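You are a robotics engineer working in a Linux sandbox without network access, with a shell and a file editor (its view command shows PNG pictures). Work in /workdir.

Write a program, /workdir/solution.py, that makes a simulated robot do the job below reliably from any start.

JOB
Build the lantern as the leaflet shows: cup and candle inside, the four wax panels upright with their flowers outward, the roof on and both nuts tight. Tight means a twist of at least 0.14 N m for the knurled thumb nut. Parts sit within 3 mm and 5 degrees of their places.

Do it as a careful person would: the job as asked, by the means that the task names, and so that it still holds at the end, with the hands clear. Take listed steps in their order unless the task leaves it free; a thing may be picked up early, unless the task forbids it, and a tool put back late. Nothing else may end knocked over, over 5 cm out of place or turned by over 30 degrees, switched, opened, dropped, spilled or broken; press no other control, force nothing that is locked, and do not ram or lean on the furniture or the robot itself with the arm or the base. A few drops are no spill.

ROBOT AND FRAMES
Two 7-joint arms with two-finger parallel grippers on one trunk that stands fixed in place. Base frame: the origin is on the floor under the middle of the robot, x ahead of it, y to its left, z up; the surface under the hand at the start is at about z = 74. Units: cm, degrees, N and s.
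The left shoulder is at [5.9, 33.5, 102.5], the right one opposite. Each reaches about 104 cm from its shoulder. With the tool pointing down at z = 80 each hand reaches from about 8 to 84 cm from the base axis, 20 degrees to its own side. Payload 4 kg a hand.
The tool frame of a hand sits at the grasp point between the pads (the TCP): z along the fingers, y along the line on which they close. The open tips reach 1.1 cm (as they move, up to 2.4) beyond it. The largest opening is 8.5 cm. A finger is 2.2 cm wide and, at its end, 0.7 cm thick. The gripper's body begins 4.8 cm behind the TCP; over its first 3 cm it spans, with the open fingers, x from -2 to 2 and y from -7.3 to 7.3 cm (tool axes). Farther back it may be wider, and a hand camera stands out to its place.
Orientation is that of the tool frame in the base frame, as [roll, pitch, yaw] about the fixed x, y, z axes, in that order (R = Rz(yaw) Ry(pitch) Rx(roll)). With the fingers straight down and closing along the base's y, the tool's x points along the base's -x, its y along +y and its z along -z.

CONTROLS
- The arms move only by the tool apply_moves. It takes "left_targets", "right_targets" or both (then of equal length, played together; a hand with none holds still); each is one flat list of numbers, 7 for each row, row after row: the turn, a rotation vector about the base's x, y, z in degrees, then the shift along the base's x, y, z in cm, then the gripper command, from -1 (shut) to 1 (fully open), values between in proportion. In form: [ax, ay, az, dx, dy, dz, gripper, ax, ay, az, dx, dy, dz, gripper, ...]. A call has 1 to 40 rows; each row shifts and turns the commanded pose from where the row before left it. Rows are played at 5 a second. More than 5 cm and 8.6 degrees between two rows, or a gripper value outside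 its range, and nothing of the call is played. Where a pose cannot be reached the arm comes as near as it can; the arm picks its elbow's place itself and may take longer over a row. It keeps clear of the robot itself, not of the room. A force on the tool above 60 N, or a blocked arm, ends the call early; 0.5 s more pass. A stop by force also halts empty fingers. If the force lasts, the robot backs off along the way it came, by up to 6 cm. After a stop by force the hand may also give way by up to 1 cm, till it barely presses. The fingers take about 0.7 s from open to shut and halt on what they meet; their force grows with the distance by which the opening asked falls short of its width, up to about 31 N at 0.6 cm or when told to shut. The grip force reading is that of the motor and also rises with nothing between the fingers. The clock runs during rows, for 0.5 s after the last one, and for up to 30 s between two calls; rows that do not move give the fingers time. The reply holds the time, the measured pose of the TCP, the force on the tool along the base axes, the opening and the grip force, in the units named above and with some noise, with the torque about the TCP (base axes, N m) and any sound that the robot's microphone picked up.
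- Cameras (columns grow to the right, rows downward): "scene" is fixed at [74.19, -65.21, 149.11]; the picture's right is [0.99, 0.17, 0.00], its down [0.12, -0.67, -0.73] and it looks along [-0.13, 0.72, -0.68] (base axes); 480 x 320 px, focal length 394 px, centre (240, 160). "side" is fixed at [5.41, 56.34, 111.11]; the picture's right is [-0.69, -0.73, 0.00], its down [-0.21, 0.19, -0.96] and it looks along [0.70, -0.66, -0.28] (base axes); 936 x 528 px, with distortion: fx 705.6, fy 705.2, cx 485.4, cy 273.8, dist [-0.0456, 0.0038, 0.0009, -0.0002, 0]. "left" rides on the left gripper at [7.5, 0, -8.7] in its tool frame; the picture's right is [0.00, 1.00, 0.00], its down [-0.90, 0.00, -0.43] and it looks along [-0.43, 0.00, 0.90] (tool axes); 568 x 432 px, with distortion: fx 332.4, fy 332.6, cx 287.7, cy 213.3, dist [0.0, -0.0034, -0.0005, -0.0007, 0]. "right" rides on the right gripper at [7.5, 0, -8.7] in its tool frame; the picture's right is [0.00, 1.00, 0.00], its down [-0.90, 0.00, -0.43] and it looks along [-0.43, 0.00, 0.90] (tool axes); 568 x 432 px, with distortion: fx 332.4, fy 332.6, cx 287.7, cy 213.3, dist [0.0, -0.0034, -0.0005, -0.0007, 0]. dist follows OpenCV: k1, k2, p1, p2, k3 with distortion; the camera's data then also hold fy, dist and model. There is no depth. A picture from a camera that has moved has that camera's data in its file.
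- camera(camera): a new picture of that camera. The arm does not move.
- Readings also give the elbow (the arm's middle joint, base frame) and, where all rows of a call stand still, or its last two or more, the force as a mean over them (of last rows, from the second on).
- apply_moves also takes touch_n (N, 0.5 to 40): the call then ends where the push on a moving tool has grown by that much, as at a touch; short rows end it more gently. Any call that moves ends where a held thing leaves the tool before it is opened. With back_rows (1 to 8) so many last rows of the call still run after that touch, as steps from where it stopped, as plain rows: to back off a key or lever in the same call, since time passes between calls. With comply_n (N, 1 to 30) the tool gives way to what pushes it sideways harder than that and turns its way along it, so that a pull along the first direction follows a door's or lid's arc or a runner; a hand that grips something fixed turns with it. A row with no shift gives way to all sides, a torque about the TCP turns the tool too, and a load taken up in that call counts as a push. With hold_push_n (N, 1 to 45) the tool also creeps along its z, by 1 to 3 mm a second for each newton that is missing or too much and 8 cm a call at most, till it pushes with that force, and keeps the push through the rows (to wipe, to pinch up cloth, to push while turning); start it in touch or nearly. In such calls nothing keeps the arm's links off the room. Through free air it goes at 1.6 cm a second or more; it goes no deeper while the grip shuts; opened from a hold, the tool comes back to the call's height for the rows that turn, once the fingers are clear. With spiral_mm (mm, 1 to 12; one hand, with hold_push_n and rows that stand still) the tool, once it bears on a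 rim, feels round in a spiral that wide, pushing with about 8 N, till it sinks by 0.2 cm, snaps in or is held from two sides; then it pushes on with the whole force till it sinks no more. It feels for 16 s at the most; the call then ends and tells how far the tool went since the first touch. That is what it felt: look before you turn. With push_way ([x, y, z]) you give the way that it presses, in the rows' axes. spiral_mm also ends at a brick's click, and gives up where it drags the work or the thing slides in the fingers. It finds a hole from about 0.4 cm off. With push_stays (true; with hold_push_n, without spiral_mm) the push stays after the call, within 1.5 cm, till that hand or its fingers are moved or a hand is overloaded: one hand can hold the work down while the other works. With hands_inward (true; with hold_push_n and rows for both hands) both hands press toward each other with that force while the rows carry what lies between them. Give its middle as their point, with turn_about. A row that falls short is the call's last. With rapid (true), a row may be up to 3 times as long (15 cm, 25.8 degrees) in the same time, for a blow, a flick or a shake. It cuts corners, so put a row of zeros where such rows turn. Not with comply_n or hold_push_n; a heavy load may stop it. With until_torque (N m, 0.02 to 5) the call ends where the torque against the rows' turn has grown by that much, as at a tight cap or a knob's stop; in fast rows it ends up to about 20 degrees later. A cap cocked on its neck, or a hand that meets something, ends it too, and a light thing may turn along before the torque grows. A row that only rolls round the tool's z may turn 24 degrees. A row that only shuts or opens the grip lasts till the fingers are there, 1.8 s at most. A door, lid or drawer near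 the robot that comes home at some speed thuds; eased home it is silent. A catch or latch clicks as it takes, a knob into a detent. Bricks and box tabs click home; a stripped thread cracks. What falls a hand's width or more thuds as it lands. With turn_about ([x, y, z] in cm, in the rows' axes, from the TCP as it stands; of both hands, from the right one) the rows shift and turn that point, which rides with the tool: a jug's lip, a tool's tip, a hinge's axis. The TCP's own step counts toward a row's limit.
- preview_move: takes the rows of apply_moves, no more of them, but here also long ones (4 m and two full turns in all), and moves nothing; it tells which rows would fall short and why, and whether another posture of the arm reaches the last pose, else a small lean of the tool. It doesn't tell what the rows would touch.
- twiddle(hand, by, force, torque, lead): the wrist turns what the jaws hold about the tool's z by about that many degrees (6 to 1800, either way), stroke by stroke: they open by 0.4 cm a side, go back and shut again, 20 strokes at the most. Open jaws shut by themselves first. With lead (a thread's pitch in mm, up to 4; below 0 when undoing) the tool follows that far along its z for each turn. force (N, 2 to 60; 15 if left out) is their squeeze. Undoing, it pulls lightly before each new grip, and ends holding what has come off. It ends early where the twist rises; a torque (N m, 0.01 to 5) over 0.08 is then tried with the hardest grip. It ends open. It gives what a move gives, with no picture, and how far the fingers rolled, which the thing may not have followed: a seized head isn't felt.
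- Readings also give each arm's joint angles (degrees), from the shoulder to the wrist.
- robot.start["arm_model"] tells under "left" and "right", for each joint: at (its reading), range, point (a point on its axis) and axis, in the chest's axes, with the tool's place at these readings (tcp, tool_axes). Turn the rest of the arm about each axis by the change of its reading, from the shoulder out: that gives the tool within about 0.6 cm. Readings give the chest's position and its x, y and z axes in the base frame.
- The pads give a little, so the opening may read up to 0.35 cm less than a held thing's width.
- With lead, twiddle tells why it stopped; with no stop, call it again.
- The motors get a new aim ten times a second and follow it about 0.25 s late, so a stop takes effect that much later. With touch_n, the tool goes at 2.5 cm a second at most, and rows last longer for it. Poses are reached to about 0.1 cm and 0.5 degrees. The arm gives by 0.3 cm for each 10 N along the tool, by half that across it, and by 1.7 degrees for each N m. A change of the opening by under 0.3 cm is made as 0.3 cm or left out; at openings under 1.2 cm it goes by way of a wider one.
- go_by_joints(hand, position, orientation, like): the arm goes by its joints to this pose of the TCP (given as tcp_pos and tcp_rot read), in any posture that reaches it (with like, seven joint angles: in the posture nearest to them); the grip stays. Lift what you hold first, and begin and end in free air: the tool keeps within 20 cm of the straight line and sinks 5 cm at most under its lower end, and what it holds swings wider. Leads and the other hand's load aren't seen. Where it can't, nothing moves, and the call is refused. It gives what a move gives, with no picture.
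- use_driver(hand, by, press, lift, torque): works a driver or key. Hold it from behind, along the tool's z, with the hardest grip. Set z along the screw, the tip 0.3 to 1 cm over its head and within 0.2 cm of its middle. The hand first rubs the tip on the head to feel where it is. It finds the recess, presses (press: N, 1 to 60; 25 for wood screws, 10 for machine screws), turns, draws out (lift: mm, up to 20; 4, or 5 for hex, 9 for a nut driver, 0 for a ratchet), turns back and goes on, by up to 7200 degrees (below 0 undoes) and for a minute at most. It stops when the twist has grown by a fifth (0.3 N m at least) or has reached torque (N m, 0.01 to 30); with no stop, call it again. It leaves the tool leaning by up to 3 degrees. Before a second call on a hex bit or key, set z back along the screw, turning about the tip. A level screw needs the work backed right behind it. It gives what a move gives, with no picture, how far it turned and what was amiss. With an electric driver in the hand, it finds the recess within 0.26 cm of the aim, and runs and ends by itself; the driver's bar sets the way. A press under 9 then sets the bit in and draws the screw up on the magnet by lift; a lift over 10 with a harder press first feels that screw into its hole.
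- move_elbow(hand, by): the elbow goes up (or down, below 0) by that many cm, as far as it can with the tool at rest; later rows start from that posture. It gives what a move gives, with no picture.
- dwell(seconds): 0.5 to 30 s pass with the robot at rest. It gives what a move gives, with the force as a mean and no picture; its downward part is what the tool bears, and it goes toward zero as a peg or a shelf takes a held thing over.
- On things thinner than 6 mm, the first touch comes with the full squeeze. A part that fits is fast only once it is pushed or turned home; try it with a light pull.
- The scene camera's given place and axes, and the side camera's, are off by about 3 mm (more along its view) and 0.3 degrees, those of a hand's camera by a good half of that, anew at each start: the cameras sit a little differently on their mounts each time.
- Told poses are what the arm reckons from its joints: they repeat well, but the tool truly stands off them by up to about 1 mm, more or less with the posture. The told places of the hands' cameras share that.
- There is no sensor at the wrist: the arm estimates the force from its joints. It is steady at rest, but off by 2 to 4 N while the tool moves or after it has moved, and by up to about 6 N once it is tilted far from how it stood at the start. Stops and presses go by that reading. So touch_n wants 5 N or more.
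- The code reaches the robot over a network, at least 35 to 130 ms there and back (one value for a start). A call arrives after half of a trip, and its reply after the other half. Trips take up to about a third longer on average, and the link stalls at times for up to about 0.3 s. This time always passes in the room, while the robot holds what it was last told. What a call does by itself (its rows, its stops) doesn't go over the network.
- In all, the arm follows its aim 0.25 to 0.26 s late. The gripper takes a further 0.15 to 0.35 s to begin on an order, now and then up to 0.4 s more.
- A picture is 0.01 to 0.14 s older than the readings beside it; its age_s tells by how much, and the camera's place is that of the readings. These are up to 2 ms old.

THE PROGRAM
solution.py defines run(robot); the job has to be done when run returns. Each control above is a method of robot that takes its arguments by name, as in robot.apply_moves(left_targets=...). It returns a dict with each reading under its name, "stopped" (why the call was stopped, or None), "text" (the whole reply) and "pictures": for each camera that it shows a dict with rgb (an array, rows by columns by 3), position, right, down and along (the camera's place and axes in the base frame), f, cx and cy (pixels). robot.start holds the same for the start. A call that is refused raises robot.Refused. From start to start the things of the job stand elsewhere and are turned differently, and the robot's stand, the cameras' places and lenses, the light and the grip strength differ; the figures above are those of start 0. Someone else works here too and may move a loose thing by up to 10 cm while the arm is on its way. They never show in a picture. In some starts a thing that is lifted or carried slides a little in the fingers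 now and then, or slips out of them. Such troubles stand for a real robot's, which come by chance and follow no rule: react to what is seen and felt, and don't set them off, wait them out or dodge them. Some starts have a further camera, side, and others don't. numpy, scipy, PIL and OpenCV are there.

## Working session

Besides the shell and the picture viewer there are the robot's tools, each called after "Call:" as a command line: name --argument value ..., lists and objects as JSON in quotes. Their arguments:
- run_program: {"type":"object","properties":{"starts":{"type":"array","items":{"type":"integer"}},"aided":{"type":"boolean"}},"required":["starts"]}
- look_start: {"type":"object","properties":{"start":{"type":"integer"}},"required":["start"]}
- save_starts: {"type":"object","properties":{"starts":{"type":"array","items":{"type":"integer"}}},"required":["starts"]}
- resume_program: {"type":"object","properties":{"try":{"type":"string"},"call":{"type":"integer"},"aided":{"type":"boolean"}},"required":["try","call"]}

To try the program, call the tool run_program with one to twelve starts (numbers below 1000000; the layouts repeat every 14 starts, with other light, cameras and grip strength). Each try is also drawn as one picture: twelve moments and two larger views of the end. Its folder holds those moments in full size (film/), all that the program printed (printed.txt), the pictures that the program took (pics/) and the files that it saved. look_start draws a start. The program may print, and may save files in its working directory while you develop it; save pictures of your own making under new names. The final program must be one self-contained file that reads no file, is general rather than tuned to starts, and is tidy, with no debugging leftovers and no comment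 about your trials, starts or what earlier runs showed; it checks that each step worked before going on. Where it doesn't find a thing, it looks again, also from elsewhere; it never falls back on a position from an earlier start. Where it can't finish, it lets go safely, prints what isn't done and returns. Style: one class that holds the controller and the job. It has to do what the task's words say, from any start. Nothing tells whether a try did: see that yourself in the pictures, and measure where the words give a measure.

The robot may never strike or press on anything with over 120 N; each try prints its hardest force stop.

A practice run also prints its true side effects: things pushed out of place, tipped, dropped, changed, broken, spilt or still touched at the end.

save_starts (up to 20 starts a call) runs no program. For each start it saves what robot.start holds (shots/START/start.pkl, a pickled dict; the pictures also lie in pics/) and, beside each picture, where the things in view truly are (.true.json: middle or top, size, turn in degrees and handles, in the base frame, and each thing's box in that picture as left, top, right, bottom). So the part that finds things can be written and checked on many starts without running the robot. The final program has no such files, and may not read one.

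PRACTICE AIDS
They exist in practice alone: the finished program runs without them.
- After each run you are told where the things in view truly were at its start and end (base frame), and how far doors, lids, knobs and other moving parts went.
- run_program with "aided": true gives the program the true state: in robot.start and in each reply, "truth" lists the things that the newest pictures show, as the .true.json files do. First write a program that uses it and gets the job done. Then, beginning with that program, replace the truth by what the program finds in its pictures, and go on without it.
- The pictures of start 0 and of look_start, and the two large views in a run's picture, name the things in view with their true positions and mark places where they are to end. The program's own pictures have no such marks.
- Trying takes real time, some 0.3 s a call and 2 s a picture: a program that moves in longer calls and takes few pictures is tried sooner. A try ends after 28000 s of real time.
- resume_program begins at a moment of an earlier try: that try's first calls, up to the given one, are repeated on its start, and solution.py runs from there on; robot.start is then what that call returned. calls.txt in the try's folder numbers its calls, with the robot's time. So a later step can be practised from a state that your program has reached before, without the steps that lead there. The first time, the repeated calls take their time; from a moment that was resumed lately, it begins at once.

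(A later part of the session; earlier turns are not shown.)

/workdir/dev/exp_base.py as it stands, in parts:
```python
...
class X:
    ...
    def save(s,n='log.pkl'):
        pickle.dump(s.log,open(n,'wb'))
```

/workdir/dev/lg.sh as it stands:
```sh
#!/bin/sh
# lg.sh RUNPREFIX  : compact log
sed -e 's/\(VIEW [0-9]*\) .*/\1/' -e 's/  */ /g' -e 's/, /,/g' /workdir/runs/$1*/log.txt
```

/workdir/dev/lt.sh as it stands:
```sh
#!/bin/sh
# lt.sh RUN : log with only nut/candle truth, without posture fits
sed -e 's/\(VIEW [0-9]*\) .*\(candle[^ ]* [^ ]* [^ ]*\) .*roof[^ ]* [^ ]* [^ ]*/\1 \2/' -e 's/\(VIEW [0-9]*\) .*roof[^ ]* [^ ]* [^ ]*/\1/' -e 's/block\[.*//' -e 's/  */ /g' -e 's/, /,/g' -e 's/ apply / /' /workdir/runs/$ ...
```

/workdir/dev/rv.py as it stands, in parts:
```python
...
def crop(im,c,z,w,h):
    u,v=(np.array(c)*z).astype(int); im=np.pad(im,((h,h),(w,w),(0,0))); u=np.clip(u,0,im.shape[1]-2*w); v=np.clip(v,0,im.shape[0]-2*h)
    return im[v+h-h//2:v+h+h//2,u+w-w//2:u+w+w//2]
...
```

Call:
run_program --starts '[256,257,258,259,260,261,262,263,264,265,266,267]' --aided true

```text
start 256: the program ran to its end; ended at 1001 s after 381 calls; force stops 0; side effects: none; picture: runs/021_start256/film.png
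truly, at the start (base frame, cm): lantern frame middle [66.9, 6.8, 79.0], turned 128.0 degrees; candle cup middle [66.1, -8.4, 75.1], turned 90.0 degrees; votive candle middle [74.9, -3.0, 76.7], turned 21.0 degrees; flower wax panel middle [46.4, 14.0, 78.2], turned -48.0 degrees; flower wax panel middle [50.0, 17.3, 78.2], turned -48.0 degrees; flower wax panel middle [53.5, 20.5, 78.2], turned -48.0 degrees; flower wax panel middle [57.1, 23.7, 78.2], turned -48.0 degrees; lantern roof middle [91.1, -4.8, 76.3], turned 160.0 degrees; knurled thumb nut middle [72.1, -22.2, 74.8], turned 72.0 degrees; knurled thumb nut middle [54.2, 5.1, 74.8], turned 155.0 degrees; slotted panel block middle [51.8, 18.9, 75.0], turned -48.0 degrees
truly, at the end (base frame, cm): lantern frame middle [61.0, 7.1, 79.0], turned 127.0 degrees; candle cup middle [61.0, 7.1, 76.0], turned 157.0 degrees; votive candle middle [61.1, 7.0, 77.8], turned -62.0 degrees; flower wax panel middle [57.5, 4.5, 79.0], turned -53.0 degrees; flower wax panel middle [63.6, 3.6, 79.0], turned 37.0 degrees; flower wax panel middle [58.3, 10.7, 79.0], turned -143.0 degrees; flower wax panel middle [64.4, 9.9, 79.0], turned 127.0 degrees; lantern roof middle [61.0, 7.1, 85.0], turned 127.0 degrees; knurled thumb nut middle [54.5, 8.0, 83.8], turned 143.0 degrees; knurled thumb nut middle [67.4, 6.3, 83.8], turned 64.0 degrees; slotted panel block middle [51.7, 18.9, 75.0], turned -48.0 degrees
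The lantern is built.

start 257: the program ran to its end; ended at 905 s after 424 calls; force stops 0; side effects: none; picture: runs/021_start257/film.png
truly, at the start (base frame, cm): lantern frame middle [58.8, -5.4, 79.0], turned 166.0 degrees; candle cup middle [74.8, -13.4, 75.1], turned -21.0 degrees; votive candle middle [81.3, -10.0, 76.7], turned 125.0 degrees; flower wax panel middle [42.1, 5.1, 78.2], turned -62.0 degrees; flower wax panel middle [46.4, 7.4, 78.2], turned -62.0 degrees; flower wax panel middle [50.6, 9.6, 78.2], turned -62.0 degrees; flower wax panel middle [54.9, 11.8, 78.2], turned -62.0 degrees; lantern roof middle [70.9, -33.4, 76.3], turned -38.0 degrees; knurled thumb nut middle [57.7, -21.9, 74.8], turned 84.0 degrees; knurled thumb nut middle [36.5, -2.3, 74.8], turned 171.0 degrees; slotted panel block middle [48.5, 8.5, 75.0], turned -62.0 degrees
truly, at the end (base frame, cm): lantern frame middle [60.2, -3.7, 79.0], turned -165.0 degrees; candle cup middle [60.3, -3.7, 76.0], turned 54.0 degrees; votive candle middle [60.3, -3.6, 77.8], turned -178.0 degrees; flower wax panel middle [59.0, 0.5, 79.0], turned -165.0 degrees; flower wax panel middle [56.0, -4.9, 79.0], turned -75.0 degrees; flower wax panel middle [61.4, -7.9, 79.0], turned 15.0 degrees; flower wax panel middle [64.4, -2.5, 79.0], turned 106.0 degrees; lantern roof middle [60.2, -3.7, 85.0], turned 16.0 degrees; knurled thumb nut middle [57.0, -9.4, 83.8], turned 43.0 degrees; knurled thumb nut middle [70.0, -15.7, 75.0], turned 172.0 degrees; slotted panel block middle [48.4, 8.4, 75.0], turned -62.0 degrees
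scramble: the candle is no longer where it was
Setback: the panel 4 slipped out of the fingers.
Setback: the roof slipped out of the fingers.
Setback: stopped in row 1 (right hand): the held thing left the tool; the commanded pose is now the measured one.
Setback: the nut 1 slipped out of the fingers.
Setback: the nut 1 is no longer where it was.
Not done: nut 1.

start 258: the program ran to its end; ended at 1032 s after 393 calls; force stops 0; side effects: none; picture: runs/021_start258/film.png
truly, at the start (base frame, cm): lantern frame middle [59.8, 3.0, 79.0], turned -142.0 degrees; candle cup middle [70.6, -33.9, 75.1], turned 144.0 degrees; votive candle middle [55.1, -9.6, 76.7], turned 21.0 degrees; flower wax panel middle [46.4, 7.8, 78.2], turned -37.0 degrees; flower wax panel middle [49.3, 11.7, 78.2], turned -37.0 degrees; flower wax panel middle [52.2, 15.5, 78.2], turned -37.0 degrees; flower wax panel middle [55.0, 19.4, 78.2], turned -37.0 degrees; lantern roof middle [74.1, -11.3, 76.3], turned -90.0 degrees; knurled thumb nut middle [52.6, -15.1, 74.8], turned -120.0 degrees; knurled thumb nut middle [66.5, -23.7, 74.8], turned -75.0 degrees; slotted panel block middle [50.7, 13.6, 75.0], turned -37.0 degrees; lantern leaflet middle [78.9, 19.3, 87.3], turned -45.0 degrees
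truly, at the end (base frame, cm): lantern frame middle [60.8, 3.9, 79.0], turned -128.0 degrees; candle cup middle [60.8, 3.9, 76.0], turned -178.0 degrees; votive candle middle [60.9, 4.0, 77.8], turned 103.0 degrees; flower wax panel middle [58.1, 0.4, 79.0], turned -38.0 degrees; flower wax panel middle [57.4, 6.6, 79.0], turned -128.0 degrees; flower wax panel middle [64.2, 1.1, 79.0], turned 52.0 degrees; flower wax panel middle [63.6, 7.3, 79.0], turned 142.0 degrees; lantern roof middle [60.8, 3.9, 85.0], turned -128.0 degrees; knurled thumb nut middle [60.0, 10.3, 83.8], turned 27.0 degrees; knurled thumb nut middle [61.6, -2.6, 83.8], turned -122.0 degrees; slotted panel block middle [50.7, 13.6, 75.0], turned -37.0 degrees; lantern leaflet middle [78.9, 19.3, 87.3], turned -45.0 degrees
Setback: the nut 1 does not sit right in the fingers.
The lantern is built.

start 259: the program ran to its end; ended at 132 s after 68 calls; force stops 0; side effects: wl frame is still touched; picture: runs/021_start259/film.png
truly, at the start (base frame, cm): lantern frame middle [73.3, 15.5, 79.0], turned 173.0 degrees; candle cup middle [61.2, -9.4, 75.1], turned 131.0 degrees; votive candle middle [56.1, 6.5, 76.7], turned 137.0 degrees; flower wax panel middle [47.2, 15.6, 78.2], turned -55.0 degrees; flower wax panel middle [51.1, 18.4, 78.2], turned -55.0 degrees; flower wax panel middle [55.1, 21.2, 78.2], turned -55.0 degrees; flower wax panel middle [59.0, 23.9, 78.2], turned -55.0 degrees; lantern roof middle [86.8, -3.5, 76.3], turned -44.0 degrees; knurled thumb nut middle [92.3, 4.7, 74.8], turned -58.0 degrees; knurled thumb nut middle [69.5, -4.5, 74.8], turned 137.0 degrees; slotted panel block middle [53.1, 19.8, 75.0], turned -55.0 degrees
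truly, at the end (base frame, cm): lantern frame middle [70.3, 10.5, 80.8], turned -143.0 degrees; candle cup middle [85.1, -16.0, 75.1], turned 131.0 degrees; votive candle middle [56.1, 6.5, 76.7], turned 137.0 degrees; flower wax panel middle [47.2, 15.6, 78.2], turned -55.0 degrees; flower wax panel middle [51.1, 18.4, 78.2], turned -55.0 degrees; flower wax panel middle [55.1, 21.2, 78.2], turned -55.0 degrees; flower wax panel middle [59.0, 23.9, 78.2], turned -55.0 degrees; lantern roof middle [86.8, -3.5, 76.3], turned -44.0 degrees; knurled thumb nut middle [92.3, 4.7, 74.8], turned -58.0 degrees; knurled thumb nut middle [55.0, -2.0, 74.8], turned 136.0 degrees; slotted panel block middle [53.1, 19.8, 75.0], turned -55.0 degrees; lantern leaflet middle [94.0, 29.1, 87.3], turned -49.0 degrees
scramble: the left hand did not get where it was sent
Setback: stopped in row 7 (left hand): the arm was blocked; the commanded pose is now the measured one.
e
    self.set_down(hand, cheapest(places)[1], self.free_height(name))
    ~~~~~~~~~~~~~^^^^^^^^^^^^^^^^^^^^^^^^^^^^^^^^^^^^^^^^^^^^^^^^^^^
  File "solution.py", line 1528, in g
    try: r = f(self, *a, **k)
             ~^^^^^^^^^^^^^^^
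  File "solution.py", line 1297, in set_down
    raise Trouble(f'something is in the way of the {name}')
<run_path>.Trouble: something is in the way of the frame

start 260: the program ran to its end; ended at 120 s after 56 calls; force stops 0; side effects: wl frame is still touched; picture: runs/021_start260/film.png
truly, at the start (base frame, cm): lantern frame middle [66.2, 1.8, 79.0], turned 83.0 degrees; candle cup middle [41.9, 6.2, 75.1], turned 57.0 degrees; votive candle middle [72.1, -22.9, 76.7], turned -30.0 degrees; flower wax panel middle [45.3, 15.9, 78.2], turned -43.0 degrees; flower wax panel middle [48.5, 19.4, 78.2], turned -43.0 degrees; flower wax panel middle [51.8, 22.9, 78.2], turned -43.0 degrees; flower wax panel middle [55.1, 26.4, 78.2], turned -43.0 degrees; lantern roof middle [84.1, -4.1, 76.3], turned -153.0 degrees; knurled thumb nut middle [71.8, 13.5, 74.8], turned -114.0 degrees; knurled thumb nut middle [60.6, 12.0, 74.8], turned 73.0 degrees; slotted panel block middle [50.2, 21.2, 75.0], turned -43.0 degrees
truly, at the end (base frame, cm): lantern frame middle [54.5, -5.6, 80.4], turned 54.0 degrees; candle cup middle [70.9, -16.0, 75.1], turned 58.0 degrees; votive candle middle [72.1, -22.9, 76.7], turned -30.0 degrees; flower wax panel middle [45.3, 15.9, 78.2], turned -43.0 degrees; flower wax panel middle [48.5, 19.4, 78.2], turned -43.0 degrees; flower wax panel middle [51.8, 22.9, 78.2], turned -43.0 degrees; flower wax panel middle [55.1, 26.4, 78.2], turned -43.0 degrees; lantern roof middle [84.1, -4.1, 76.3], turned -153.0 degrees; knurled thumb nut middle [73.1, 16.9, 74.8], turned 166.0 degrees; knurled thumb nut middle [60.6, 12.0, 74.8], turned 73.0 degrees; slotted panel block middle [50.2, 21.2, 75.0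], turned -43.0 degrees; lantern leaflet middle [88.8, 24.3, 87.3], turned -48.0 degrees
scramble: something is in the way of the frame
Setback: something is in the way of the frame.
e
    self.set_down(hand, cheapest(places)[1], self.free_height(name))
    ~~~~~~~~~~~~~^^^^^^^^^^^^^^^^^^^^^^^^^^^^^^^^^^^^^^^^^^^^^^^^^^^
  File "solution.py", line 1528, in g
    try: r = f(self, *a, **k)
             ~^^^^^^^^^^^^^^^
  File "solution.py", line 1297, in set_down
    raise Trouble(f'something is in the way of the {name}')
<run_path>.Trouble: something is in the way of the frame

start 261: the program ran to its end; ended at 260 s after 126 calls; force stops 0; side effects: wl frame is still touched; picture: runs/021_start261/film.png
truly, at the start (base frame, cm): lantern frame middle [61.0, -22.5, 79.0], turned -133.0 degrees; candle cup middle [59.9, -6.6, 75.1], turned 62.0 degrees; votive candle middle [63.1, 6.4, 76.7], turned 1.0 degrees; flower wax panel middle [39.1, 11.1, 78.2], turned -73.0 degrees; flower wax panel middle [43.7, 12.5, 78.2], turned -73.0 degrees; flower wax panel middle [48.3, 13.8, 78.2], turned -73.0 degrees; flower wax panel middle [52.9, 15.2, 78.2], turned -73.0 degrees; lantern roof middle [74.9, -14.1, 76.3], turned -110.0 degrees; knurled thumb nut middle [64.9, -0.5, 74.8], turned 128.0 degrees; knurled thumb nut middle [54.4, -3.7, 74.8], turned 168.0 degrees; slotted panel block middle [46.0, 13.2, 75.0], turned -73.0 degrees; lantern leaflet middle [80.1, 18.0, 87.3], turned -39.0 degrees
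truly, at the end (base frame, cm): lantern frame middle [54.1, -17.1, 80.5], turned -161.0 degrees; candle cup middle [44.0, 3.0, 75.1], turned 62.0 degrees; votive candle middle [48.0, -1.0, 76.7], turned 1.0 degrees; flower wax panel middle [39.1, 11.1, 78.2], turned -73.0 degrees; flower wax panel middle [43.7, 12.5, 78.2], turned -73.0 degrees; flower wax panel middle [48.3, 13.8, 78.2], turned -73.0 degrees; flower wax panel middle [52.9, 15.2, 78.2], turned -73.0 degrees; lantern roof middle [76.1, -15.0, 76.3], turned -124.0 degrees; knurled thumb nut middle [79.0, -4.1, 74.8], turned 128.0 degrees; knurled thumb nut middle [75.0, 5.9, 74.8], turned 168.0 degrees; slotted panel block middle [46.0, 13.2, 75.0], turned -73.0 degrees; lantern leaflet middle [80.1, 18.0, 87.3], turned -39.0 degrees
Setback: something is in the way of the frame.
Setback: something is in the way of the frame.
Setback: something is in the way of the frame.
Setback: something is in the way of the frame.
Setback: something is in the way of the frame.
Setback: something is in the way of the frame.
Setback: something is in the way of the frame.
Setback: something is in the way of the frame.
Setback: something is in the way of the frame.
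Setback: something is in the way of the frame.
The hands could not be put away: something is in the way of the frame.
Not done: cup, candle, panel 1, panel 2, panel 3, panel 4, roof, nut 1, nut 2.

start 262: the program ran to its end; ended at 1049 s after 412 calls; force stops 0; side effects: none; picture: runs/021_start262/film.png
truly, at the start (base frame, cm): lantern frame middle [69.5, 10.2, 79.0], turned -56.0 degrees; candle cup middle [63.2, -0.3, 75.1], turned 58.0 degrees; votive candle middle [72.3, -19.8, 76.7], turned -61.0 degrees; flower wax panel middle [51.7, 19.2, 78.2], turned -58.0 degrees; flower wax panel middle [55.8, 21.8, 78.2], turned -58.0 degrees; flower wax panel middle [59.8, 24.3, 78.2], turned -58.0 degrees; flower wax panel middle [63.9, 26.9, 78.2], turned -58.0 degrees; lantern roof middle [87.9, -5.8, 76.3], turned -56.0 degrees; knurled thumb nut middle [49.1, 1.6, 74.8], turned -13.0 degrees; knurled thumb nut middle [81.3, 4.2, 74.8], turned -36.0 degrees; slotted panel block middle [57.8, 23.0, 75.0], turned -58.0 degrees
truly, at the end (base frame, cm): lantern frame middle [62.9, 10.3, 79.0], turned -54.0 degrees; candle cup middle [62.9, 10.3, 76.0], turned -27.0 degrees; votive candle middle [63.0, 10.2, 77.8], turned -85.0 degrees; flower wax panel middle [59.3, 7.8, 79.0], turned -55.0 degrees; flower wax panel middle [65.5, 6.8, 79.0], turned 35.0 degrees; flower wax panel middle [60.3, 13.9, 79.0], turned -144.0 degrees; flower wax panel middle [66.5, 12.9, 79.0], turned 126.0 degrees; lantern roof middle [62.9, 10.4, 85.0], turned -55.0 degrees; knurled thumb nut middle [56.5, 11.4, 83.8], turned -48.0 degrees; knurled thumb nut middle [69.3, 9.3, 83.8], turned -59.0 degrees; slotted panel block middle [57.8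, 23.0, 75.0], turned -58.0 degrees
Setback: the panel 2 slipped out of the fingers.
Setback: the panel 1 slipped out of the fingers.
The lantern is built.

start 263: the program ran to its end; ended at 991 s after 387 calls; force stops 0; side effects: none; picture: runs/021_start263/film.png
truly, at the start (base frame, cm): lantern frame middle [67.7, 5.3, 79.0], turned -129.0 degrees; candle cup middle [80.1, -8.3, 75.1], turned 64.0 degrees; votive candle middle [57.6, -13.8, 76.7], turned 85.0 degrees; flower wax panel middle [40.2, -1.7, 78.2], turned -36.0 degrees; flower wax panel middle [43.0, 2.2, 78.2], turned -36.0 degrees; flower wax panel middle [45.9, 6.0, 78.2], turned -36.0 degrees; flower wax panel middle [48.7, 9.9, 78.2], turned -36.0 degrees; lantern roof middle [72.3, -28.7, 76.3], turned -138.0 degrees; knurled thumb nut middle [56.6, -6.3, 74.8], turned 98.0 degrees; knurled thumb nut middle [69.2, -8.1, 74.8], turned -153.0 degrees; slotted panel block middle [44.5, 4.1, 75.0], turned -36.0 degrees; lantern leaflet middle [77.1, 25.7, 87.3], turned -51.0 degrees
truly, at the end (base frame, cm): lantern frame middle [60.9, 12.4, 79.0], turned -157.0 degrees; candle cup middle [61.0, 12.5, 76.0], turned 147.0 degrees; votive candle middle [61.0, 12.5, 77.8], turned 138.0 degrees; flower wax panel middle [59.1, 16.5, 79.0], turned -157.0 degrees; flower wax panel middle [65.0, 14.1, 79.0], turned 113.0 degrees; flower wax panel middle [56.9, 10.7, 79.0], turned -67.0 degrees; flower wax panel middle [62.7, 8.4, 79.0], turned 23.0 degrees; lantern roof middle [60.9, 12.4, 85.0], turned -157.0 degrees; knurled thumb nut middle [58.5, 6.4, 83.8], turned 97.0 degrees; knurled thumb nut middle [63.3, 18.5, 83.8], turned -126.0 degrees; lantern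 leaflet middle [77.1, 25.7, 87.3], turned -51.0 degrees; slotted panel block middle [44.5, 4.1, 75.0], turned -36.0 degrees
scramble: the nut 2 is no longer where it was
The lantern is built.

start 264: the program ran to its end; ended at 1079 s after 410 calls; force stops 0; side effects: none; picture: runs/021_start264/film.png
truly, at the start (base frame, cm): lantern frame middle [70.5, 1.1, 79.0], turned 30.0 degrees; candle cup middle [86.8, -17.9, 75.1], turned -159.0 degrees; votive candle middle [55.2, -7.3, 76.7], turned -57.0 degrees; flower wax panel middle [50.6, 13.1, 78.2], turned -36.0 degrees; flower wax panel middle [53.4, 17.0, 78.2], turned -36.0 degrees; flower wax panel middle [56.3, 20.8, 78.2], turned -36.0 degrees; flower wax panel middle [59.1, 24.7, 78.2], turned -36.0 degrees; lantern roof middle [90.3, -4.4, 76.3], turned -28.0 degrees; knurled thumb nut middle [56.6, -13.4, 74.8], turned 119.0 degrees; knurled thumb nut middle [71.9, -15.5, 74.8], turned 112.0 degrees; slotted panel block middle [54.8, 18.9, 75.0], turned -36.0 degrees; lantern leaflet middle [81.4, 30.2, 87.3], turned -51.0 degrees
truly, at the end (base frame, cm): lantern frame middle [63.0, 8.9, 79.0], turned 58.0 degrees; candle cup middle [63.0, 8.9, 76.0], turned -100.0 degrees; votive candle middle [63.0, 8.9, 77.8], turned 30.0 degrees; flower wax panel middle [60.7, 5.2, 79.0], turned -32.0 degrees; flower wax panel middle [59.3, 11.3, 79.0], turned -122.0 degrees; flower wax panel middle [66.7, 6.5, 79.0], turned 58.0 degrees; flower wax panel middle [65.4, 12.5, 79.0], turned 148.0 degrees; lantern roof middle [63.0, 9.0, 85.0], turned 58.0 degrees; knurled thumb nut middle [61.6, 15.2, 83.8], turned 15.0 degrees; knurled thumb nut middle [64.4, 2.5, 83.8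], turned 18.0 degrees; slotted panel block middle [54.8, 18.9, 75.0], turned -36.0 degrees; lantern leaflet middle [81.4, 30.2, 87.3], turned -51.0 degrees
scramble: the roof slipped out of the fingers
The lantern is built.

start 265: the program ran to its end; ended at 945 s after 366 calls; force stops 0; side effects: none; picture: runs/021_start265/film.png
truly, at the start (base frame, cm): lantern frame middle [56.1, -13.9, 79.0], turned 39.0 degrees; candle cup middle [72.4, -7.3, 75.1], turned 3.0 degrees; votive candle middle [61.3, -1.6, 76.7], turned 10.0 degrees; flower wax panel middle [40.0, 3.4, 78.2], turned -56.0 degrees; flower wax panel middle [44.0, 6.0, 78.2], turned -56.0 degrees; flower wax panel middle [48.0, 8.7, 78.2], turned -56.0 degrees; flower wax panel middle [52.0, 11.4, 78.2], turned -56.0 degrees; lantern roof middle [74.1, -21.6, 76.3], turned 131.0 degrees; knurled thumb nut middle [70.9, 12.7, 74.8], turned -162.0 degrees; knurled thumb nut middle [48.6, 25.9, 74.8], turned 2.0 degrees; slotted panel block middle [46.0, 7.4, 75.0], turned -56.0 degrees; lantern leaflet middle [82.6, 24.5, 87.3], turned -50.0 degrees
truly, at the end (base frame, cm): lantern frame middle [60.5, -18.5, 79.0], turned 39.0 degrees; candle cup middle [60.5, -18.4, 76.0], turned 42.0 degrees; votive candle middle [60.6, -18.4, 77.8], turned 35.0 degrees; flower wax panel middle [57.7, -15.0, 79.0], turned -141.0 degrees; flower wax panel middle [63.9, -15.7, 79.0], turned 129.0 degrees; flower wax panel middle [63.3, -21.8, 79.0], turned 39.0 degrees; flower wax panel middle [57.2, -21.2, 79.0], turned -50.0 degrees; lantern roof middle [60.6, -18.4, 85.0], turned 39.0 degrees; knurled thumb nut middle [59.9, -24.9, 83.8], turned -140.0 degrees; knurled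 thumb nut middle [61.2, -12.0, 83.8], turned -16.0 degrees; slotted panel block middle [45.9, 7.3, 75.0], turned -56.0 degrees; lantern leaflet middle [82.6, 24.5, 87.3], turned -50.0 degrees
scramble: the nut 1 is no longer where it was
The lantern is built.

start 266: the program ran to its end; ended at 1224 s after 501 calls; force stops 0; side effects: none; picture: runs/021_start266/film.png
truly, at the start (base frame, cm): lantern frame middle [67.8, 8.7, 79.0], turned -160.0 degrees; candle cup middle [64.6, -17.5, 75.1], turned 61.0 degrees; votive candle middle [71.1, -21.2, 76.7], turned -114.0 degrees; flower wax panel middle [51.1, 16.0, 78.2], turned -40.0 degrees; flower wax panel middle [54.1, 19.6, 78.2], turned -40.0 degrees; flower wax panel middle [57.2, 23.3, 78.2], turned -40.0 degrees; flower wax panel middle [60.3, 27.0, 78.2], turned -40.0 degrees; lantern roof middle [83.4, -9.5, 76.3], turned -53.0 degrees; knurled thumb nut middle [59.7, -4.6, 74.8], turned 74.0 degrees; knurled thumb nut middle [79.6, 0.6, 74.8], turned -45.0 degrees; slotted panel block middle [55.7, 21.5, 75.0], turned -40.0 degrees; lantern leaflet middle [80.9, 29.8, 87.3], turned -40.0 degrees
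truly, at the end (base frame, cm): lantern frame middle [63.7, 9.6, 79.0], turned -132.0 degrees; candle cup middle [63.8, 9.6, 76.0], turned 4.0 degrees; votive candle middle [63.9, 9.6, 77.8], turned 169.0 degrees; flower wax panel middle [60.8, 6.3, 79.0], turned -41.0 degrees; flower wax panel middle [67.0, 6.7, 79.0], turned 49.0 degrees; flower wax panel middle [60.5, 12.6, 79.0], turned -132.0 degrees; flower wax panel middle [66.6, 13.0, 79.0], turned 138.0 degrees; lantern roof middle [63.7, 9.7, 85.0], turned 48.0 degrees; knurled thumb nut middle [64.1, 3.1, 83.8], turned 87.0 degrees; knurled thumb nut middle [63.3, 16.1, 83.8], turned -65.0 degrees; slotted panel block middle [55.7, 21.5, 75.0], turned -40.0 degrees; lantern leaflet middle [80.9, 29.8, 87.3], turned -40.0 degrees
Setback: the candle is no longer where it was.
Setback: the panel 4 slipped out of the fingers.
The lantern is built.

start 267: the program ran to its end; ended at 112 s after 57 calls; force stops 0; side effects: wl frame is still touched; picture: runs/021_start267/film.png
truly, at the start (base frame, cm): lantern frame middle [70.0, 4.1, 79.0], turned 109.0 degrees; candle cup middle [67.8, -17.2, 75.1], turned -165.0 degrees; votive candle middle [73.5, -12.5, 76.7], turned -127.0 degrees; flower wax panel middle [45.8, 6.6, 78.2], turned -37.0 degrees; flower wax panel middle [48.7, 10.5, 78.2], turned -37.0 degrees; flower wax panel middle [51.6, 14.3, 78.2], turned -37.0 degrees; flower wax panel middle [54.5, 18.1, 78.2], turned -37.0 degrees; lantern roof middle [88.5, -16.5, 76.3], turned 117.0 degrees; knurled thumb nut middle [76.2, -20.4, 74.8], turned -16.0 degrees; knurled thumb nut middle [51.5, -10.4, 74.8], turned -89.0 degrees; slotted panel block middle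 [50.2, 12.4, 75.0], turned -37.0 degrees
truly, at the end (base frame, cm): lantern frame middle [71.9, -33.6, 81.0], turned 109.0 degrees; candle cup middle [67.8, -17.2, 75.1], turned -165.0 degrees; votive candle middle [73.7, -12.8, 76.7], turned -122.0 degrees; flower wax panel middle [45.8, 6.6, 78.2], turned -37.0 degrees; flower wax panel middle [48.7, 10.5, 78.2], turned -37.0 degrees; flower wax panel middle [51.6, 14.3, 78.2], turned -37.0 degrees; flower wax panel middle [54.5, 18.1, 78.2], turned -37.0 degrees; lantern roof middle [88.5, -16.5, 76.3], turned 117.0 degrees; knurled thumb nut middle [45.9, -2.1, 74.8], turned -16.0 degrees; knurled thumb nut middle [52.1, 2.0, 74.8], turned -89.0 degrees; slotted panel block middle [50.2, 12.4, 75.0], turned -37.0 degrees
scramble: something is in the way of the frame
Setback: something is in the way of the frame.
e
    self.set_down(hand, cheapest(places)[1], self.free_height(name))
    ~~~~~~~~~~~~~^^^^^^^^^^^^^^^^^^^^^^^^^^^^^^^^^^^^^^^^^^^^^^^^^^^
  File "solution.py", line 1528, in g
    try: r = f(self, *a, **k)
             ~^^^^^^^^^^^^^^^
  File "solution.py", line 1297, in set_down
    raise Trouble(f'something is in the way of the {name}')
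<run_path>.Trouble: something is in the way of the frame
```

```bash
cd /workdir; for s in 259 260 261 267; do echo "== $s"; dev/lg.sh 021_start$s | awk '/> pick [a-z]* frame/{f=1} f' | cut -c1-250 | head -24 | grep -v "fit " | sed 's/J3,7//' | awk 'NR==1||NR>6'; done
```

```text
== 259
 > pick left frame <[69.31 20.43 82.2 ] y-7.4 t20.0>
 #59 VIEW 15
 #60 apply l n11 t115.5 p[69.03,20.49,82.89] r[179.7,-20.0,-7.4] F[1.0,-0.6,-2.2] w3.17 g0.1  -1.3,-7.5 
 #61 apply l n1 t116.3 p[69.1,20.44,82.59] r[179.7,-20.0,-7.4] F[2.8,1.1,0.5] w3.17 g0.1  -1.3,-7.5 
 #62 apply l n1 t117.2 p[69.38,20.46,82.2] r[179.6,-20.0,-7.4] F[1.1,1.1,-0.8] w3.17 g0.0  -1.3,-7.4 
 #63 apply l n1 t118.6 p[69.37,20.45,82.22] r[179.7,-20.0,-7.4] F[1.2,1.3,-0.6] w1.6 g31.0  -1.3,-7.4 
 > set_down left <[ 73. -15. 74.] y172.6 t0.0> 6.10
 #64 apply l n14 t122.0 p[68.5,-9.8,86.26] r[-179.1,-18.6,-7.9] F[-0.8,0.9,-9.6] w1.6 g30.6  5.9,-32.5 L<[ 72.3 -14.62 77.87] y172.4 t1.6>
 ! set_down: the left hand did not get where it was sent
 > put_back left
 > set_down left <[73.35 15.48 74. ] y172.4 t0.0> 12.00
 #65 apply l n15 t123.9 p[67.38,-6.14,86.9] r[-177.5,-14.3,-8.7] F[-10.1,5.2,-3.3] w1.63 g33.1  4.8,-28.9 stopped in row 7 (left hand): the arm was blocked; the commanded pose is now the measured one L<[ 70.54 -10.66 78.09] y172.2 t6.2>
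 TEXT stops so far: 1
 ! set_down: stopped in row 7 (left hand): the arm was blocked; the commanded pose is now the measured one
 ! put_back: stopped in row 7 (left hand): the arm was blocked; the commanded pose is now the measured one
 > set_down left <[71. 11. 74.] y-142.8 t0.0> 12.00
 #66 apply l n12 t127.1 p[65.09,12.38,93.85] r[-179.1,-19.7,37.3] F[2.8,1.2,-13.3] w1.6 g31.0  19.5,-63.8 L<[71.31 11.77 85.54] y-142.4 t0.9>
== 260
 > pick left frame <[62.22 6.71 82.19] y-7.2 t10.0>
 #45 VIEW 13
 #46 apply l n11 t96.1 p[62.17,6.8,82.93] r[180.0,-9.8,-6.8] F[-1.2,0.6,2.1] w3.2 g0.0  -2.3,-24.2 
 #47 apply l n1 t96.9 p[62.13,6.79,82.6] r[180.0,-9.7,-6.8] F[-1.0,0.9,1.6] w3.2 g0.1  -2.2,-24.3 
 #48 apply l n1 t97.7 p[62.24,6.88,82.15] r[180.0,-9.7,-6.7] F[-1.8,1.2,1.7] w3.2 g0.0  -2.2,-24.2 
 #49 apply l n1 t98.9 p[62.23,6.83,82.18] r[-180.0,-9.7,-6.8] F[-1.6,0.8,1.5] w1.6 g40.6  -2.3,-24.2 
 > set_down left <[66. 20. 74.] y54.8 t0.0> 3.20
 #50 apply l n10 t101.7 p[64.79,26.32,85.28] r[180.0,-9.6,-34.9] F[-0.8,0.4,-10.3] w1.6 g40.3  -16.2,23.8 L<[65.99 20.12 77.09] y55.1 t0.1>
 #51 apply l n12 t103.2 p[64.88,26.31,84.69] r[179.3,-10.3,-35.0] F[-0.7,1.2,-7.9] w1.6 g39.6  -16.9,24.8 TOUCH L<[66.08 19.97 76.61] y54.9 t0.9>
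 ! set_down: something is in the way of the frame
 > put_back left
 > set_down left <[66.21 1.91 74. ] y83.1 t0.0> 12.00
 #52 apply l n12 t106.4 p[62.17,6.75,93.91] r[-179.5,-8.7,-7.0] F[-1.3,0.8,-9.6] w1.6 g40.0  -5.8,-23.9 L<[66.01 1.92 85.61] y83.1 t1.1>
 #53 apply l n29 t111.5 p[62.17,6.73,84.8] r[179.3,-11.0,-6.8] F[-2.1,0.4,-6.1] w1.6 g39.7  -4.8,-25.6 TOUCH L<[66.32 1.7 76.78] y83.1 t1.5>
 ! set_down: something is in the way of the frame
 ! put_back: something is in the way of the frame
 > set_down left <[55. -6. 74.] y55.1 t0.0> 12.00
== 261
 > pick right frame <[ 60.67 -16.29 82.11] y47.4 t0.0>
 #99 apply r n10 t172.4 p[60.76,-16.34,82.93] r[179.8,0.2,47.6] F[1.0,0.7,2.4] w3.24 g0.0  -9.5,24.6 
 #100 apply r n1 t173.2 p[60.68,-16.41,82.47] r[179.9,0.2,47.6] F[1.2,1.6,2.3] w3.24 g0.0  -9.4,24.6 
 #101 apply r n1 t174.0 p[60.6,-16.25,82.12] r[179.8,0.2,47.6] F[-0.2,1.4,0.6] w3.24 g0.1  -9.4,24.4 
 #102 apply r n1 t174.8 p[60.64,-16.24,82.13] r[179.8,0.2,47.6] F[-0.7,0.9,1.1] w3.24 g0.1  -9.4,24.4 
 #103 apply r n1 t176.2 p[60.64,-16.28,82.13] r[179.9,0.2,47.6] F[-1.7,1.0,0.7] w1.6 g25.7  -9.4,24.5 
 > set_down right <[58. -1. 74.] y92.4 t0.0> 6.10
 #104 apply r n11 t179.9 p[53.51,3.17,88.21] r[-179.9,-0.2,92.3] F[1.2,0.1,-12.2] w1.6 g25.7  -20.4,44.9 L<[58.07 -0.99 80.04] y92.3 t0.4>
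 #105 apply r n17 t182.1 p[53.35,3.24,85.66] r[179.9,0.4,92.2] F[1.0,1.9,-8.8] w1.6 g26.2  -19.7,43.9 TOUCH L<[57.93 -1.02 77.55] y92.2 t0.2>
 ! set_down: something is in the way of the frame
 ! shift: something is in the way of the frame
 ! ready_frame: something is in the way of the frame
 > put_back right
 > set_down right <[ 60.94 -22.52 74. ] y47.5 t0.0> 12.00
 #106 apply r n12 t185.1 p[60.77,-16.39,94.08] r[-179.8,-0.2,47.8] F[-0.2,0.4,-11.3] w1.6 g26.1  -10.8,26.3 L<[ 61.09 -22.54 85.9 ] y47.8 t0.4>
 #107 apply r n29 t189.9 p[60.93,-15.87,85.54] r[179.2,0.2,47.4] F[1.2,2.3,-10.7] w1.6 g26.3  -9.6,23.8 TOUCH L<[ 61.27 -22.16 77.47] y47.4 t0.8>
 ! set_down: something is in the way of the frame
== 267
 > pick right frame <[67.4 -1.51 82.19] y19.2 t10.0>
 #46 VIEW 9
 #47 apply r n10 t84.7 p[67.07,-1.63,82.93] r[-180.0,-9.6,19.6] F[-0.5,1.2,0.3] w3.2 g0.0  -0.1,-9.0 
 #48 apply r n1 t85.4 p[67.23,-1.6,82.68] r[-180.0,-9.6,19.5] F[-0.3,1.0,-1.4] w3.2 g0.2  -0.1,-9.0 
 #49 apply r n1 t86.1 p[67.28,-1.58,82.24] r[-180.0,-9.7,19.5] F[0.0,-0.2,-0.2] w3.2 g0.1  -0.1,-9.0 
 #50 apply r n1 t87.5 p[67.27,-1.56,82.24] r[-180.0,-9.7,19.5] F[-0.1,0.1,0.0] w1.58 g30.5  -0.1,-9.0 
 > set_down right <[ 67. -27. 74.] y81.2 t0.0> 6.90
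 #51 apply r n14 t91.6 p[61.9,-30.67,89.14] r[179.7,-9.5,-8.8] F[-0.5,0.5,-11.1] w1.58 g29.9  6.3,-10.2 L<[ 67.01 -27.06 80.86] y81.2 t0.4>
 #52 apply r n19 t94.0 p[61.87,-30.9,86.33] r[-179.5,-9.9,-8.7] F[-2.5,-0.4,-7.5] w1.58 g29.4  5.4,-8.9 TOUCH L<[ 67.04 -27.16 78.14] y81.4 t0.5>
 ! set_down: something is in the way of the frame
 > put_back right
 > set_down right <[70.1 4.07 74. ] y109.1 t0.0> 12.00
 #53 apply r n15 t98.3 p[67.31,-1.33,94.02] r[179.8,-9.3,18.7] F[-0.6,0.6,-11.8] w1.58 g30.1  -0.6,-9.9 L<[70.14 4.24 85.73] y108.7 t0.4>
 #54 apply r n29 t102.7 p[67.44,-1.75,86.38] r[-179.4,-10.1,19.4] F[-0.3,1.5,-10.1] w1.58 g29.8  -1.4,-8.8 TOUCH L<[70.26 4.01 78.22] y109.5 t0.7>
 ! set_down: something is in the way of the frame
 ! put_back: something is in the way of the frame
 > set_down right <[ 73. -33. 74.] y109.5 t0.0> 12.00
```

```bash
cd /workdir; for s in 259 260 261 267; do grep FINAL runs/021_start$s/log.txt | cut -c1-60; done; for d in runs/020* runs/021*; do dev/lg.sh $(basename $d) | awk '/> pick [a-z]* frame/{f=1} f&&/> set_down/{g=1} g{print; if(/let_go|!/){f=0;g=0}}' | sed 's/r\[[^]]*\]//; s/J3,7[^LT]*//; s/ w[0-9.]* / /' | cut -c1-130 | grep -v let_go | head -3; done | head -70
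```

```text
FINAL frame[70.3, 10.4, 80.8]y-143t24 cup[85.1, -16.0, 75.1]
FINAL frame[54.5, -5.6, 80.4]y54t18 cup[70.9, -16.0, 75.1]y5
FINAL frame[54.0, -17.1, 80.5]y-161t20 cup[44.0, 3.0, 75.1]y
FINAL frame[71.9, -33.6, 81.0]y109t28 cup[67.8, -17.2, 75.1]
 > set_down left <[65. 12. 74.] y-142.6 t0.0> 1.50
 #37 apply l n9 t77.9 p[58.79,12.84,83.52]  F[1.0,-0.4,-10.0] g39.9 L<[64.92 12.04 75.37] y-142.5 t0.3>
 #38 apply l n8 t79.6 p[58.69,12.67,83.13]  F[-1.2,-0.3,-6.9] g39.5 TOUCH L<[64.99 11.85 75.11] y-142.5 t0.9>
 > set_down left <[58. 1. 74.] y82.8 t0.0> 1.50
 #37 apply l n6 t78.2 p[54.19,6.09,83.61]  F[-0.3,0.3,-8.9] g42.1 L<[57.92 1.22 75.42] y83.1 t0.7>
 #38 apply l n8 t80.3 p[54.03,5.79,82.22]  F[-5.3,2.0,-0.8] g42.1 L<[57.91 0.79 74.18] y82.7 t0.9>
 > set_down right <[44. -7. 74.] y33.4 t0.0> 1.50
 #23 apply r n10 t43.6 p[45.25,-0.86,83.67]  F[1.8,3.1,-6.1] g36.8 L<[44.04 -6.9 75.5 ] y33.6 t0.3>
 #24 apply r n8 t45.8 p[45.5,-0.69,82.21]  F[3.4,5.1,-0.6] g36.7 L<[44.35 -6.74 74.04] y33.6 t0.4>
 > set_down left <[64. 12. 74.] y124.1 t0.0> 1.50
 #24 apply l n5 t46.4 p[57.88,13.16,83.67]  F[-1.6,1.4,-10.1] g27.9 L<[63.9 12.02 75.5 ] y124.4 t0.5>
 #25 apply l n8 t47.9 p[57.99,13.26,83.16]  F[-0.4,0.5,-8.3] g28.1 TOUCH L<[64.21 12.05 75.15] y123.8 t1.0>
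 > set_down left <[61. 4. 74.] y64.6 t0.0> 1.50
 #25 apply l n5 t48.4 p[55.12,1.99,83.52]  F[-0.1,2.5,-9.7] g33.9 L<[60.94 4.09 75.37] y64.7 t0.3>
 #26 apply l n8 t50.6 p[54.99,1.92,82.25]  F[-5.1,4.5,-3.6] g33.5 L<[60.95 4.06 74.21] y64.8 t0.7>
 > set_down left <[61. 4. 74.] y43.8 t0.0> 1.50
 #37 apply l n6 t77.7 p[54.67,4.2,83.49]  F[-2.4,0.7,-13.0] g44.0 L<[60.82 4.04 75.3 ] y43.8 t0.7>
 #38 apply l n8 t79.9 p[54.81,4.23,82.42]  F[-5.0,3.2,-2.0] g43.4 L<[61.21 4.03 74.43] y43.9 t1.1>
 > set_down left <[62. 6. 74.] y65.5 t0.0> 1.50
 #37 apply l n9 t82.0 p[56.19,3.76,83.66]  F[1.5,0.4,-9.1] g35.3 L<[62.01 6. 75.53] y65.5 t0.2>
 #38 apply l n8 t84.5 p[55.86,3.21,82.23]  F[-0.1,-0.9,-6.7] g34.4 TOUCH L<[61.71 5.37 74.1 ] y65.1 t0.2>
 > set_down left <[58. -1. 74.] y137.3 t0.0> 1.50
 #22 apply l n8 t45.3 p[51.71,-1.15,83.63]  F[-1.6,1.9,-7.4] g25.9 L<[57.89 -0.89 75.42] y137.4 t0.3>
 #23 apply l n8 t47.5 p[51.62,-1.56,82.31]  F[-6.1,-0.2,-1.3] g25.0 L<[57.84 -1.41 74.13] y136.9 t0.4>
 > set_down right <[58. -1. 74.] y122.8 t0.0> 1.50
 #22 apply r n4 t43.6 p[51.86,0.22,83.57]  F[-0.3,1.6,-10.9] g41.0 L<[57.77 -1.1 75.36] y122.8 t1.1>
 #23 apply r n8 t44.9 p[51.87,0.47,83.28]  F[-0.1,2.4,-7.7] g40.9 TOUCH L<[58.02 -0.91 75.25] y122.5 t0.6>
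 > set_down right <[71. 10. 74.] y127.4 t0.0> 1.50
 #35 apply r n5 t73.5 p[64.48,10.48,83.49]  F[-5.1,-4.1,-4.0] g25.7 L<[70.7 9.67 75.26] y126.7 t0.5>
 #36 apply r n8 t75.7 p[64.73,10.8,82.24]  F[-7.4,-6.2,1.0] g26.5 L<[71.05 10.1 74.08] y127.6 t0.1>
 > set_down left <[66. -5. 74.] y151.7 t0.0> 1.50
 #23 apply l n6 t46.8 p[63.98,0.83,83.44]  F[-3.6,0.3,-4.4] g27.7 L<[65.67 -5.11 75.31] y151.3 t0.4>
 #24 apply l n8 t49.0 p[64.28,1.07,82.18]  F[-6.7,3.5,0.9] g28.2 L<[66.05 -4.88 74.07] y151.5 t0.1>
 > set_down right <[62. 2. 74.] y38.0 t0.0> 1.50
 #35 apply r n4 t61.8 p[61.13,-4.24,83.35]  F[-4.0,0.2,-7.1] g43.8 L<[61.94 1.96 75.19] y38.0 t0.1>
 #36 apply r n8 t64.1 p[61.29,-4.27,82.28]  F[-4.8,-2.4,-2.7] g44.0 L<[62.08 1.97 74.15] y38.0 t0.2>
 > set_down left <[ 73. -15. 74.] y172.6 t0.0> 6.10
 #64 apply l n14 t122.0 p[68.5,-9.8,86.26]  F[-0.8,0.9,-9.6] g30.6 L<[ 72.3 -14.62 77.87] y172.4 t1.6>
 ! set_down: the left hand did not get where it was sent
 > set_down left <[66. 20. 74.] y54.8 t0.0> 3.20
 #50 apply l n10 t101.7 p[64.79,26.32,85.28]  F[-0.8,0.4,-10.3] g40.3 L<[65.99 20.12 77.09] y55.1 t0.1>
 #51 apply l n12 t103.2 p[64.88,26.31,84.69]  F[-0.7,1.2,-7.9] g39.6 TOUCH L<[66.08 19.97 76.61] y54.9 t0.9>
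 > set_down right <[58. -1. 74.] y92.4 t0.0> 6.10
 #104 apply r n11 t179.9 p[53.51,3.17,88.21]  F[1.2,0.1,-12.2] g25.7 L<[58.07 -0.99 80.04] y92.3 t0.4>
 #105 apply r n17 t182.1 p[53.35,3.24,85.66]  F[1.0,1.9,-8.8] g26.2 TOUCH L<[57.93 -1.02 77.55] y92.2 t0.2>
 > set_down left <[74. 9. 74.] y152.0 t0.0> 1.50
 #50 apply l n7 t88.1 p[67.95,7.25,83.73]  F[-3.4,-0.3,-6.8] g25.8 L<[73.91 9. 75.43] y152.2 t0.5>
 #51 apply l n8 t90.3 p[67.86,7.23,82.36]  F[-6.7,1.6,-0.4] g25.7 L<[73.9 9.05 74.13] y152.3 t0.2>
 > set_down left <[61. 12. 74.] y22.6 t0.0> 1.50
 #38 apply l n7 t68.3 p[55.19,14.33,83.64]  F[2.0,-1.0,-8.8] g26.1 L<[60.92 11.98 75.49] y22.6 t0.1>
 #39 apply l n8 t71.0 p[55.2,14.55,82.45]  F[-2.4,2.5,-6.0] g25.5 TOUCH L<[60.95 12.32 74.29] y23.3 t0.3>
 > set_down right <[63. 9. 74.] y57.8 t0.0> 1.50
 #48 apply r n7 t97.4 p[56.8,7.47,83.65]  F[-1.5,-2.4,-5.2] g36.7 L<[62.94 8.98 75.4 ] y57.9 t0.2>
 #49 apply r n8 t99.6 p[56.84,7.38,82.37]  F[-4.7,-5.7,0.4] g37.0 L<[63.03 8.87 74.16] y57.6 t0.2>
 > set_down right <[ 60. -19. 74.] y38.5 t0.0> 1.50
 #36 apply r n5 t64.5 p[60.7,-12.9,83.51]  F[-1.7,0.6,-9.3] g32.5 L<[ 60.04 -19.06 75.39] y38.4 t0.2>
 #37 apply r n8 t66.7 p[60.99,-12.3,82.42]  F[1.7,6.6,2.1] g32.9 L<[ 60.45 -18.52 74.34] y39.3 t0.5>
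 > set_down left <[69. 7. 74.] y20.5 t0.0> 1.50
 #38 apply l n4 t78.2 p[71.31,12.72,83.59]  F[-0.5,1.4,-8.9] g19.2 L<[68.87 7.26 75.29] y20.5 t1.1>
 #39 apply l n8 t80.4 p[71.9,12.95,82.47]  F[3.2,5.4,-3.1] g19.8 L<[69.5 7.28 74.3 ] y20.5 t0.5>
 > set_down right <[ 67. -27. 74.] y81.2 t0.0> 6.90
 #51 apply r n14 t91.6 p[61.9,-30.67,89.14]  F[-0.5,0.5,-11.1] g29.9 L<[ 67.01 -27.06 80.86] y81.2 t0.4>
 #52 apply r n19 t94.0 p[61.87,-30.9,86.33]  F[-2.5,-0.4,-7.5] g29.4 TOUCH L<[ 67.04 -27.16 78.14] y81.4 t0.5>
```

```bash
cd /workdir; python - <<'E'
from PIL import Image
ims=[Image.open(f'runs/021_start{s}/film.png').crop((0,600,640,1000)) for s in (260,267)]
im=Image.new('RGB',(1280,400)); [im.paste(i,(640*k,0)) for k,i in enumerate(ims)]; im.save('/tmp/a.png')
E
```

```text
(no output)
```

View /tmp/a.png

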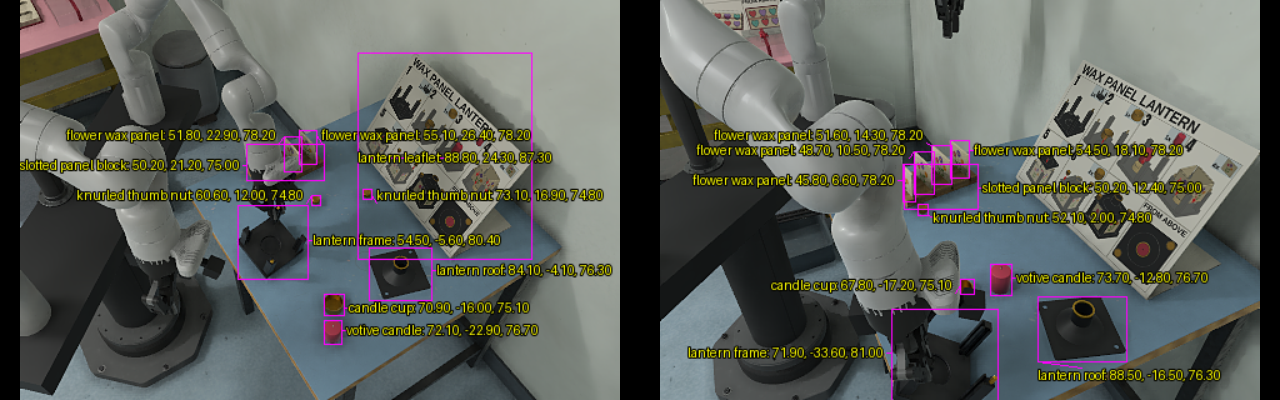

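```bash
cd /workdir; grep -A3 "^    #64 \|^    #65 " runs/021_start259/log.txt | cut -c1-400; grep "VIEW 15" runs/021_start259/log.txt | cut -c1-500; sed -n '60,68p' runs/021_start259/calls.txt | cut -c1-300; ls runs/021_start259/film; echo; dev/lt.sh 021_start257 | awk '/SCRAMBLED/{f=1} f' | grep -n "^ [!>]" | sed -n '1,200p' | grep -A100 "roof slipped" | cut -c1-140 | head -70
```

```text
    #64 apply l n14 t122.0 p[68.5, -9.8, 86.26] r[-179.1, -18.6, -7.9] F[-0.8, 0.9, -9.6] w1.6 g30.6 J3,7 5.9,-32.5  L<[ 72.3  -14.62  77.87] y172.4 t1.6>
  ! set_down: the left hand did not get where it was sent
  > put_back left
  > set_down left <[73.35 15.48 74.  ] y172.4 t0.0> 12.00
    #65 apply l n15 t123.9 p[67.38, -6.14, 86.9] r[-177.5, -14.3, -8.7] F[-10.1, 5.2, -3.3] w1.63 g33.1 J3,7 4.8,-28.9 stopped in row 7 (left hand): the arm was blocked; the commanded pose is now the measured one L<[ 70.54 -10.66  78.09] y172.2 t6.2>
        TEXT stops so far: 1
  ! set_down: stopped in row 7 (left hand): the arm was blocked; the commanded pose is now the measured one
  ! put_back: stopped in row 7 (left hand): the arm was blocked; the commanded pose is now the measured one
    #59 VIEW 15 frame[73.3, 15.5, 79.0]y173 cup[85.1, -16.0, 75.1]y131 candle[56.1, 6.5, 76.7]y137 panel[47.2, 15.6, 78.2]y-55 panel[51.1, 18.4, 78.2]y-55 panel[55.1, 21.2, 78.2]y-55 panel[59.0, 23.9, 78.2]y-55 roof[86.8, -3.5, 76.3]y-44 nut[92.3, 4.7, 74.8]y-58 nut[55.0, -2.0, 74.8]y136 block[53.1, 19.8, 75.0]y-55 leaflet[94.0, 29.1, 87.3]y-49
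60 115.5 s apply_moves
61 116.3 s apply_moves
62 117.2 s apply_moves
63 118.6 s apply_moves
64 122.0 s apply_moves
65 123.9 s apply_moves
66 127.1 s apply_moves
67 131.7 s apply_moves
68 131.8 s camera
00_0s.png
01_13s.png
02_26s.png
03_35s.png
04_49s.png
05_68s.png
06_80s.png
07_93s.png
08_106s.png
09_112s.png
10_127s.png
11_132s.png

358: ! install: the roof slipped out of the fingers
359: > survey
361: ! survey: stopped in row 1 (right hand): the held thing left the tool; the commanded pose is now the measured one
362: > survey
377: > ready_frame
378: > install ['roof']
379: > pick right roof <[ 67.07 -24.11 78.59] y-52.2 t0.0>
391: > seat right frame <[0. 0. 8.7] y0.0 t0.0>
399: > let_go right roof
402: > inspect right roof <[0. 0. 8.7] y0.0 t0.0>
407: > install ['nut 1','nut 2']
408: > pick right nut 2 <[39.95 -9.04 76.89] y30.0 t0.0>
420: > seat right frame <[4.6 4.6 9.6] y180.0 t0.0>
433: > tighten right
443: > let_go right nut 2
446: > inspect right nut 2 <[4.6 4.6 9. ] y0.0 t0.0>
454: > install ['nut 1']
455: > shift nut 1 fn
456: > pick right nut 1 <[ 75.86 -12.32 76.97] y60.0 t10.0>
467: > set_down right <[ 70. -15. 74.] y-0.0 t0.0> 1.50
470: > let_go right nut 1
473: > install ['nut 1']
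474: > pick right nut 1 <[ 70. -15. 76.89] y-15.0 t0.0>
485: > seat right frame <[-4.6 -4.6 9.6] y180.0 t0.0>
487: ! seat: the nut 1 slipped out of the fingers
488: ! install: the nut 1 slipped out of the fingers
489: > survey
501: > find_dropped 4 recs nut 1
510: > ready_frame
511: > install ['nut 1']
512: > pick right nut 1 <[ 70.08 -15.56 76.89] y-62.7 t0.0>
517: ! pick: the nut 1 is no longer where it was
518: ! install: the nut 1 is no longer where it was
```

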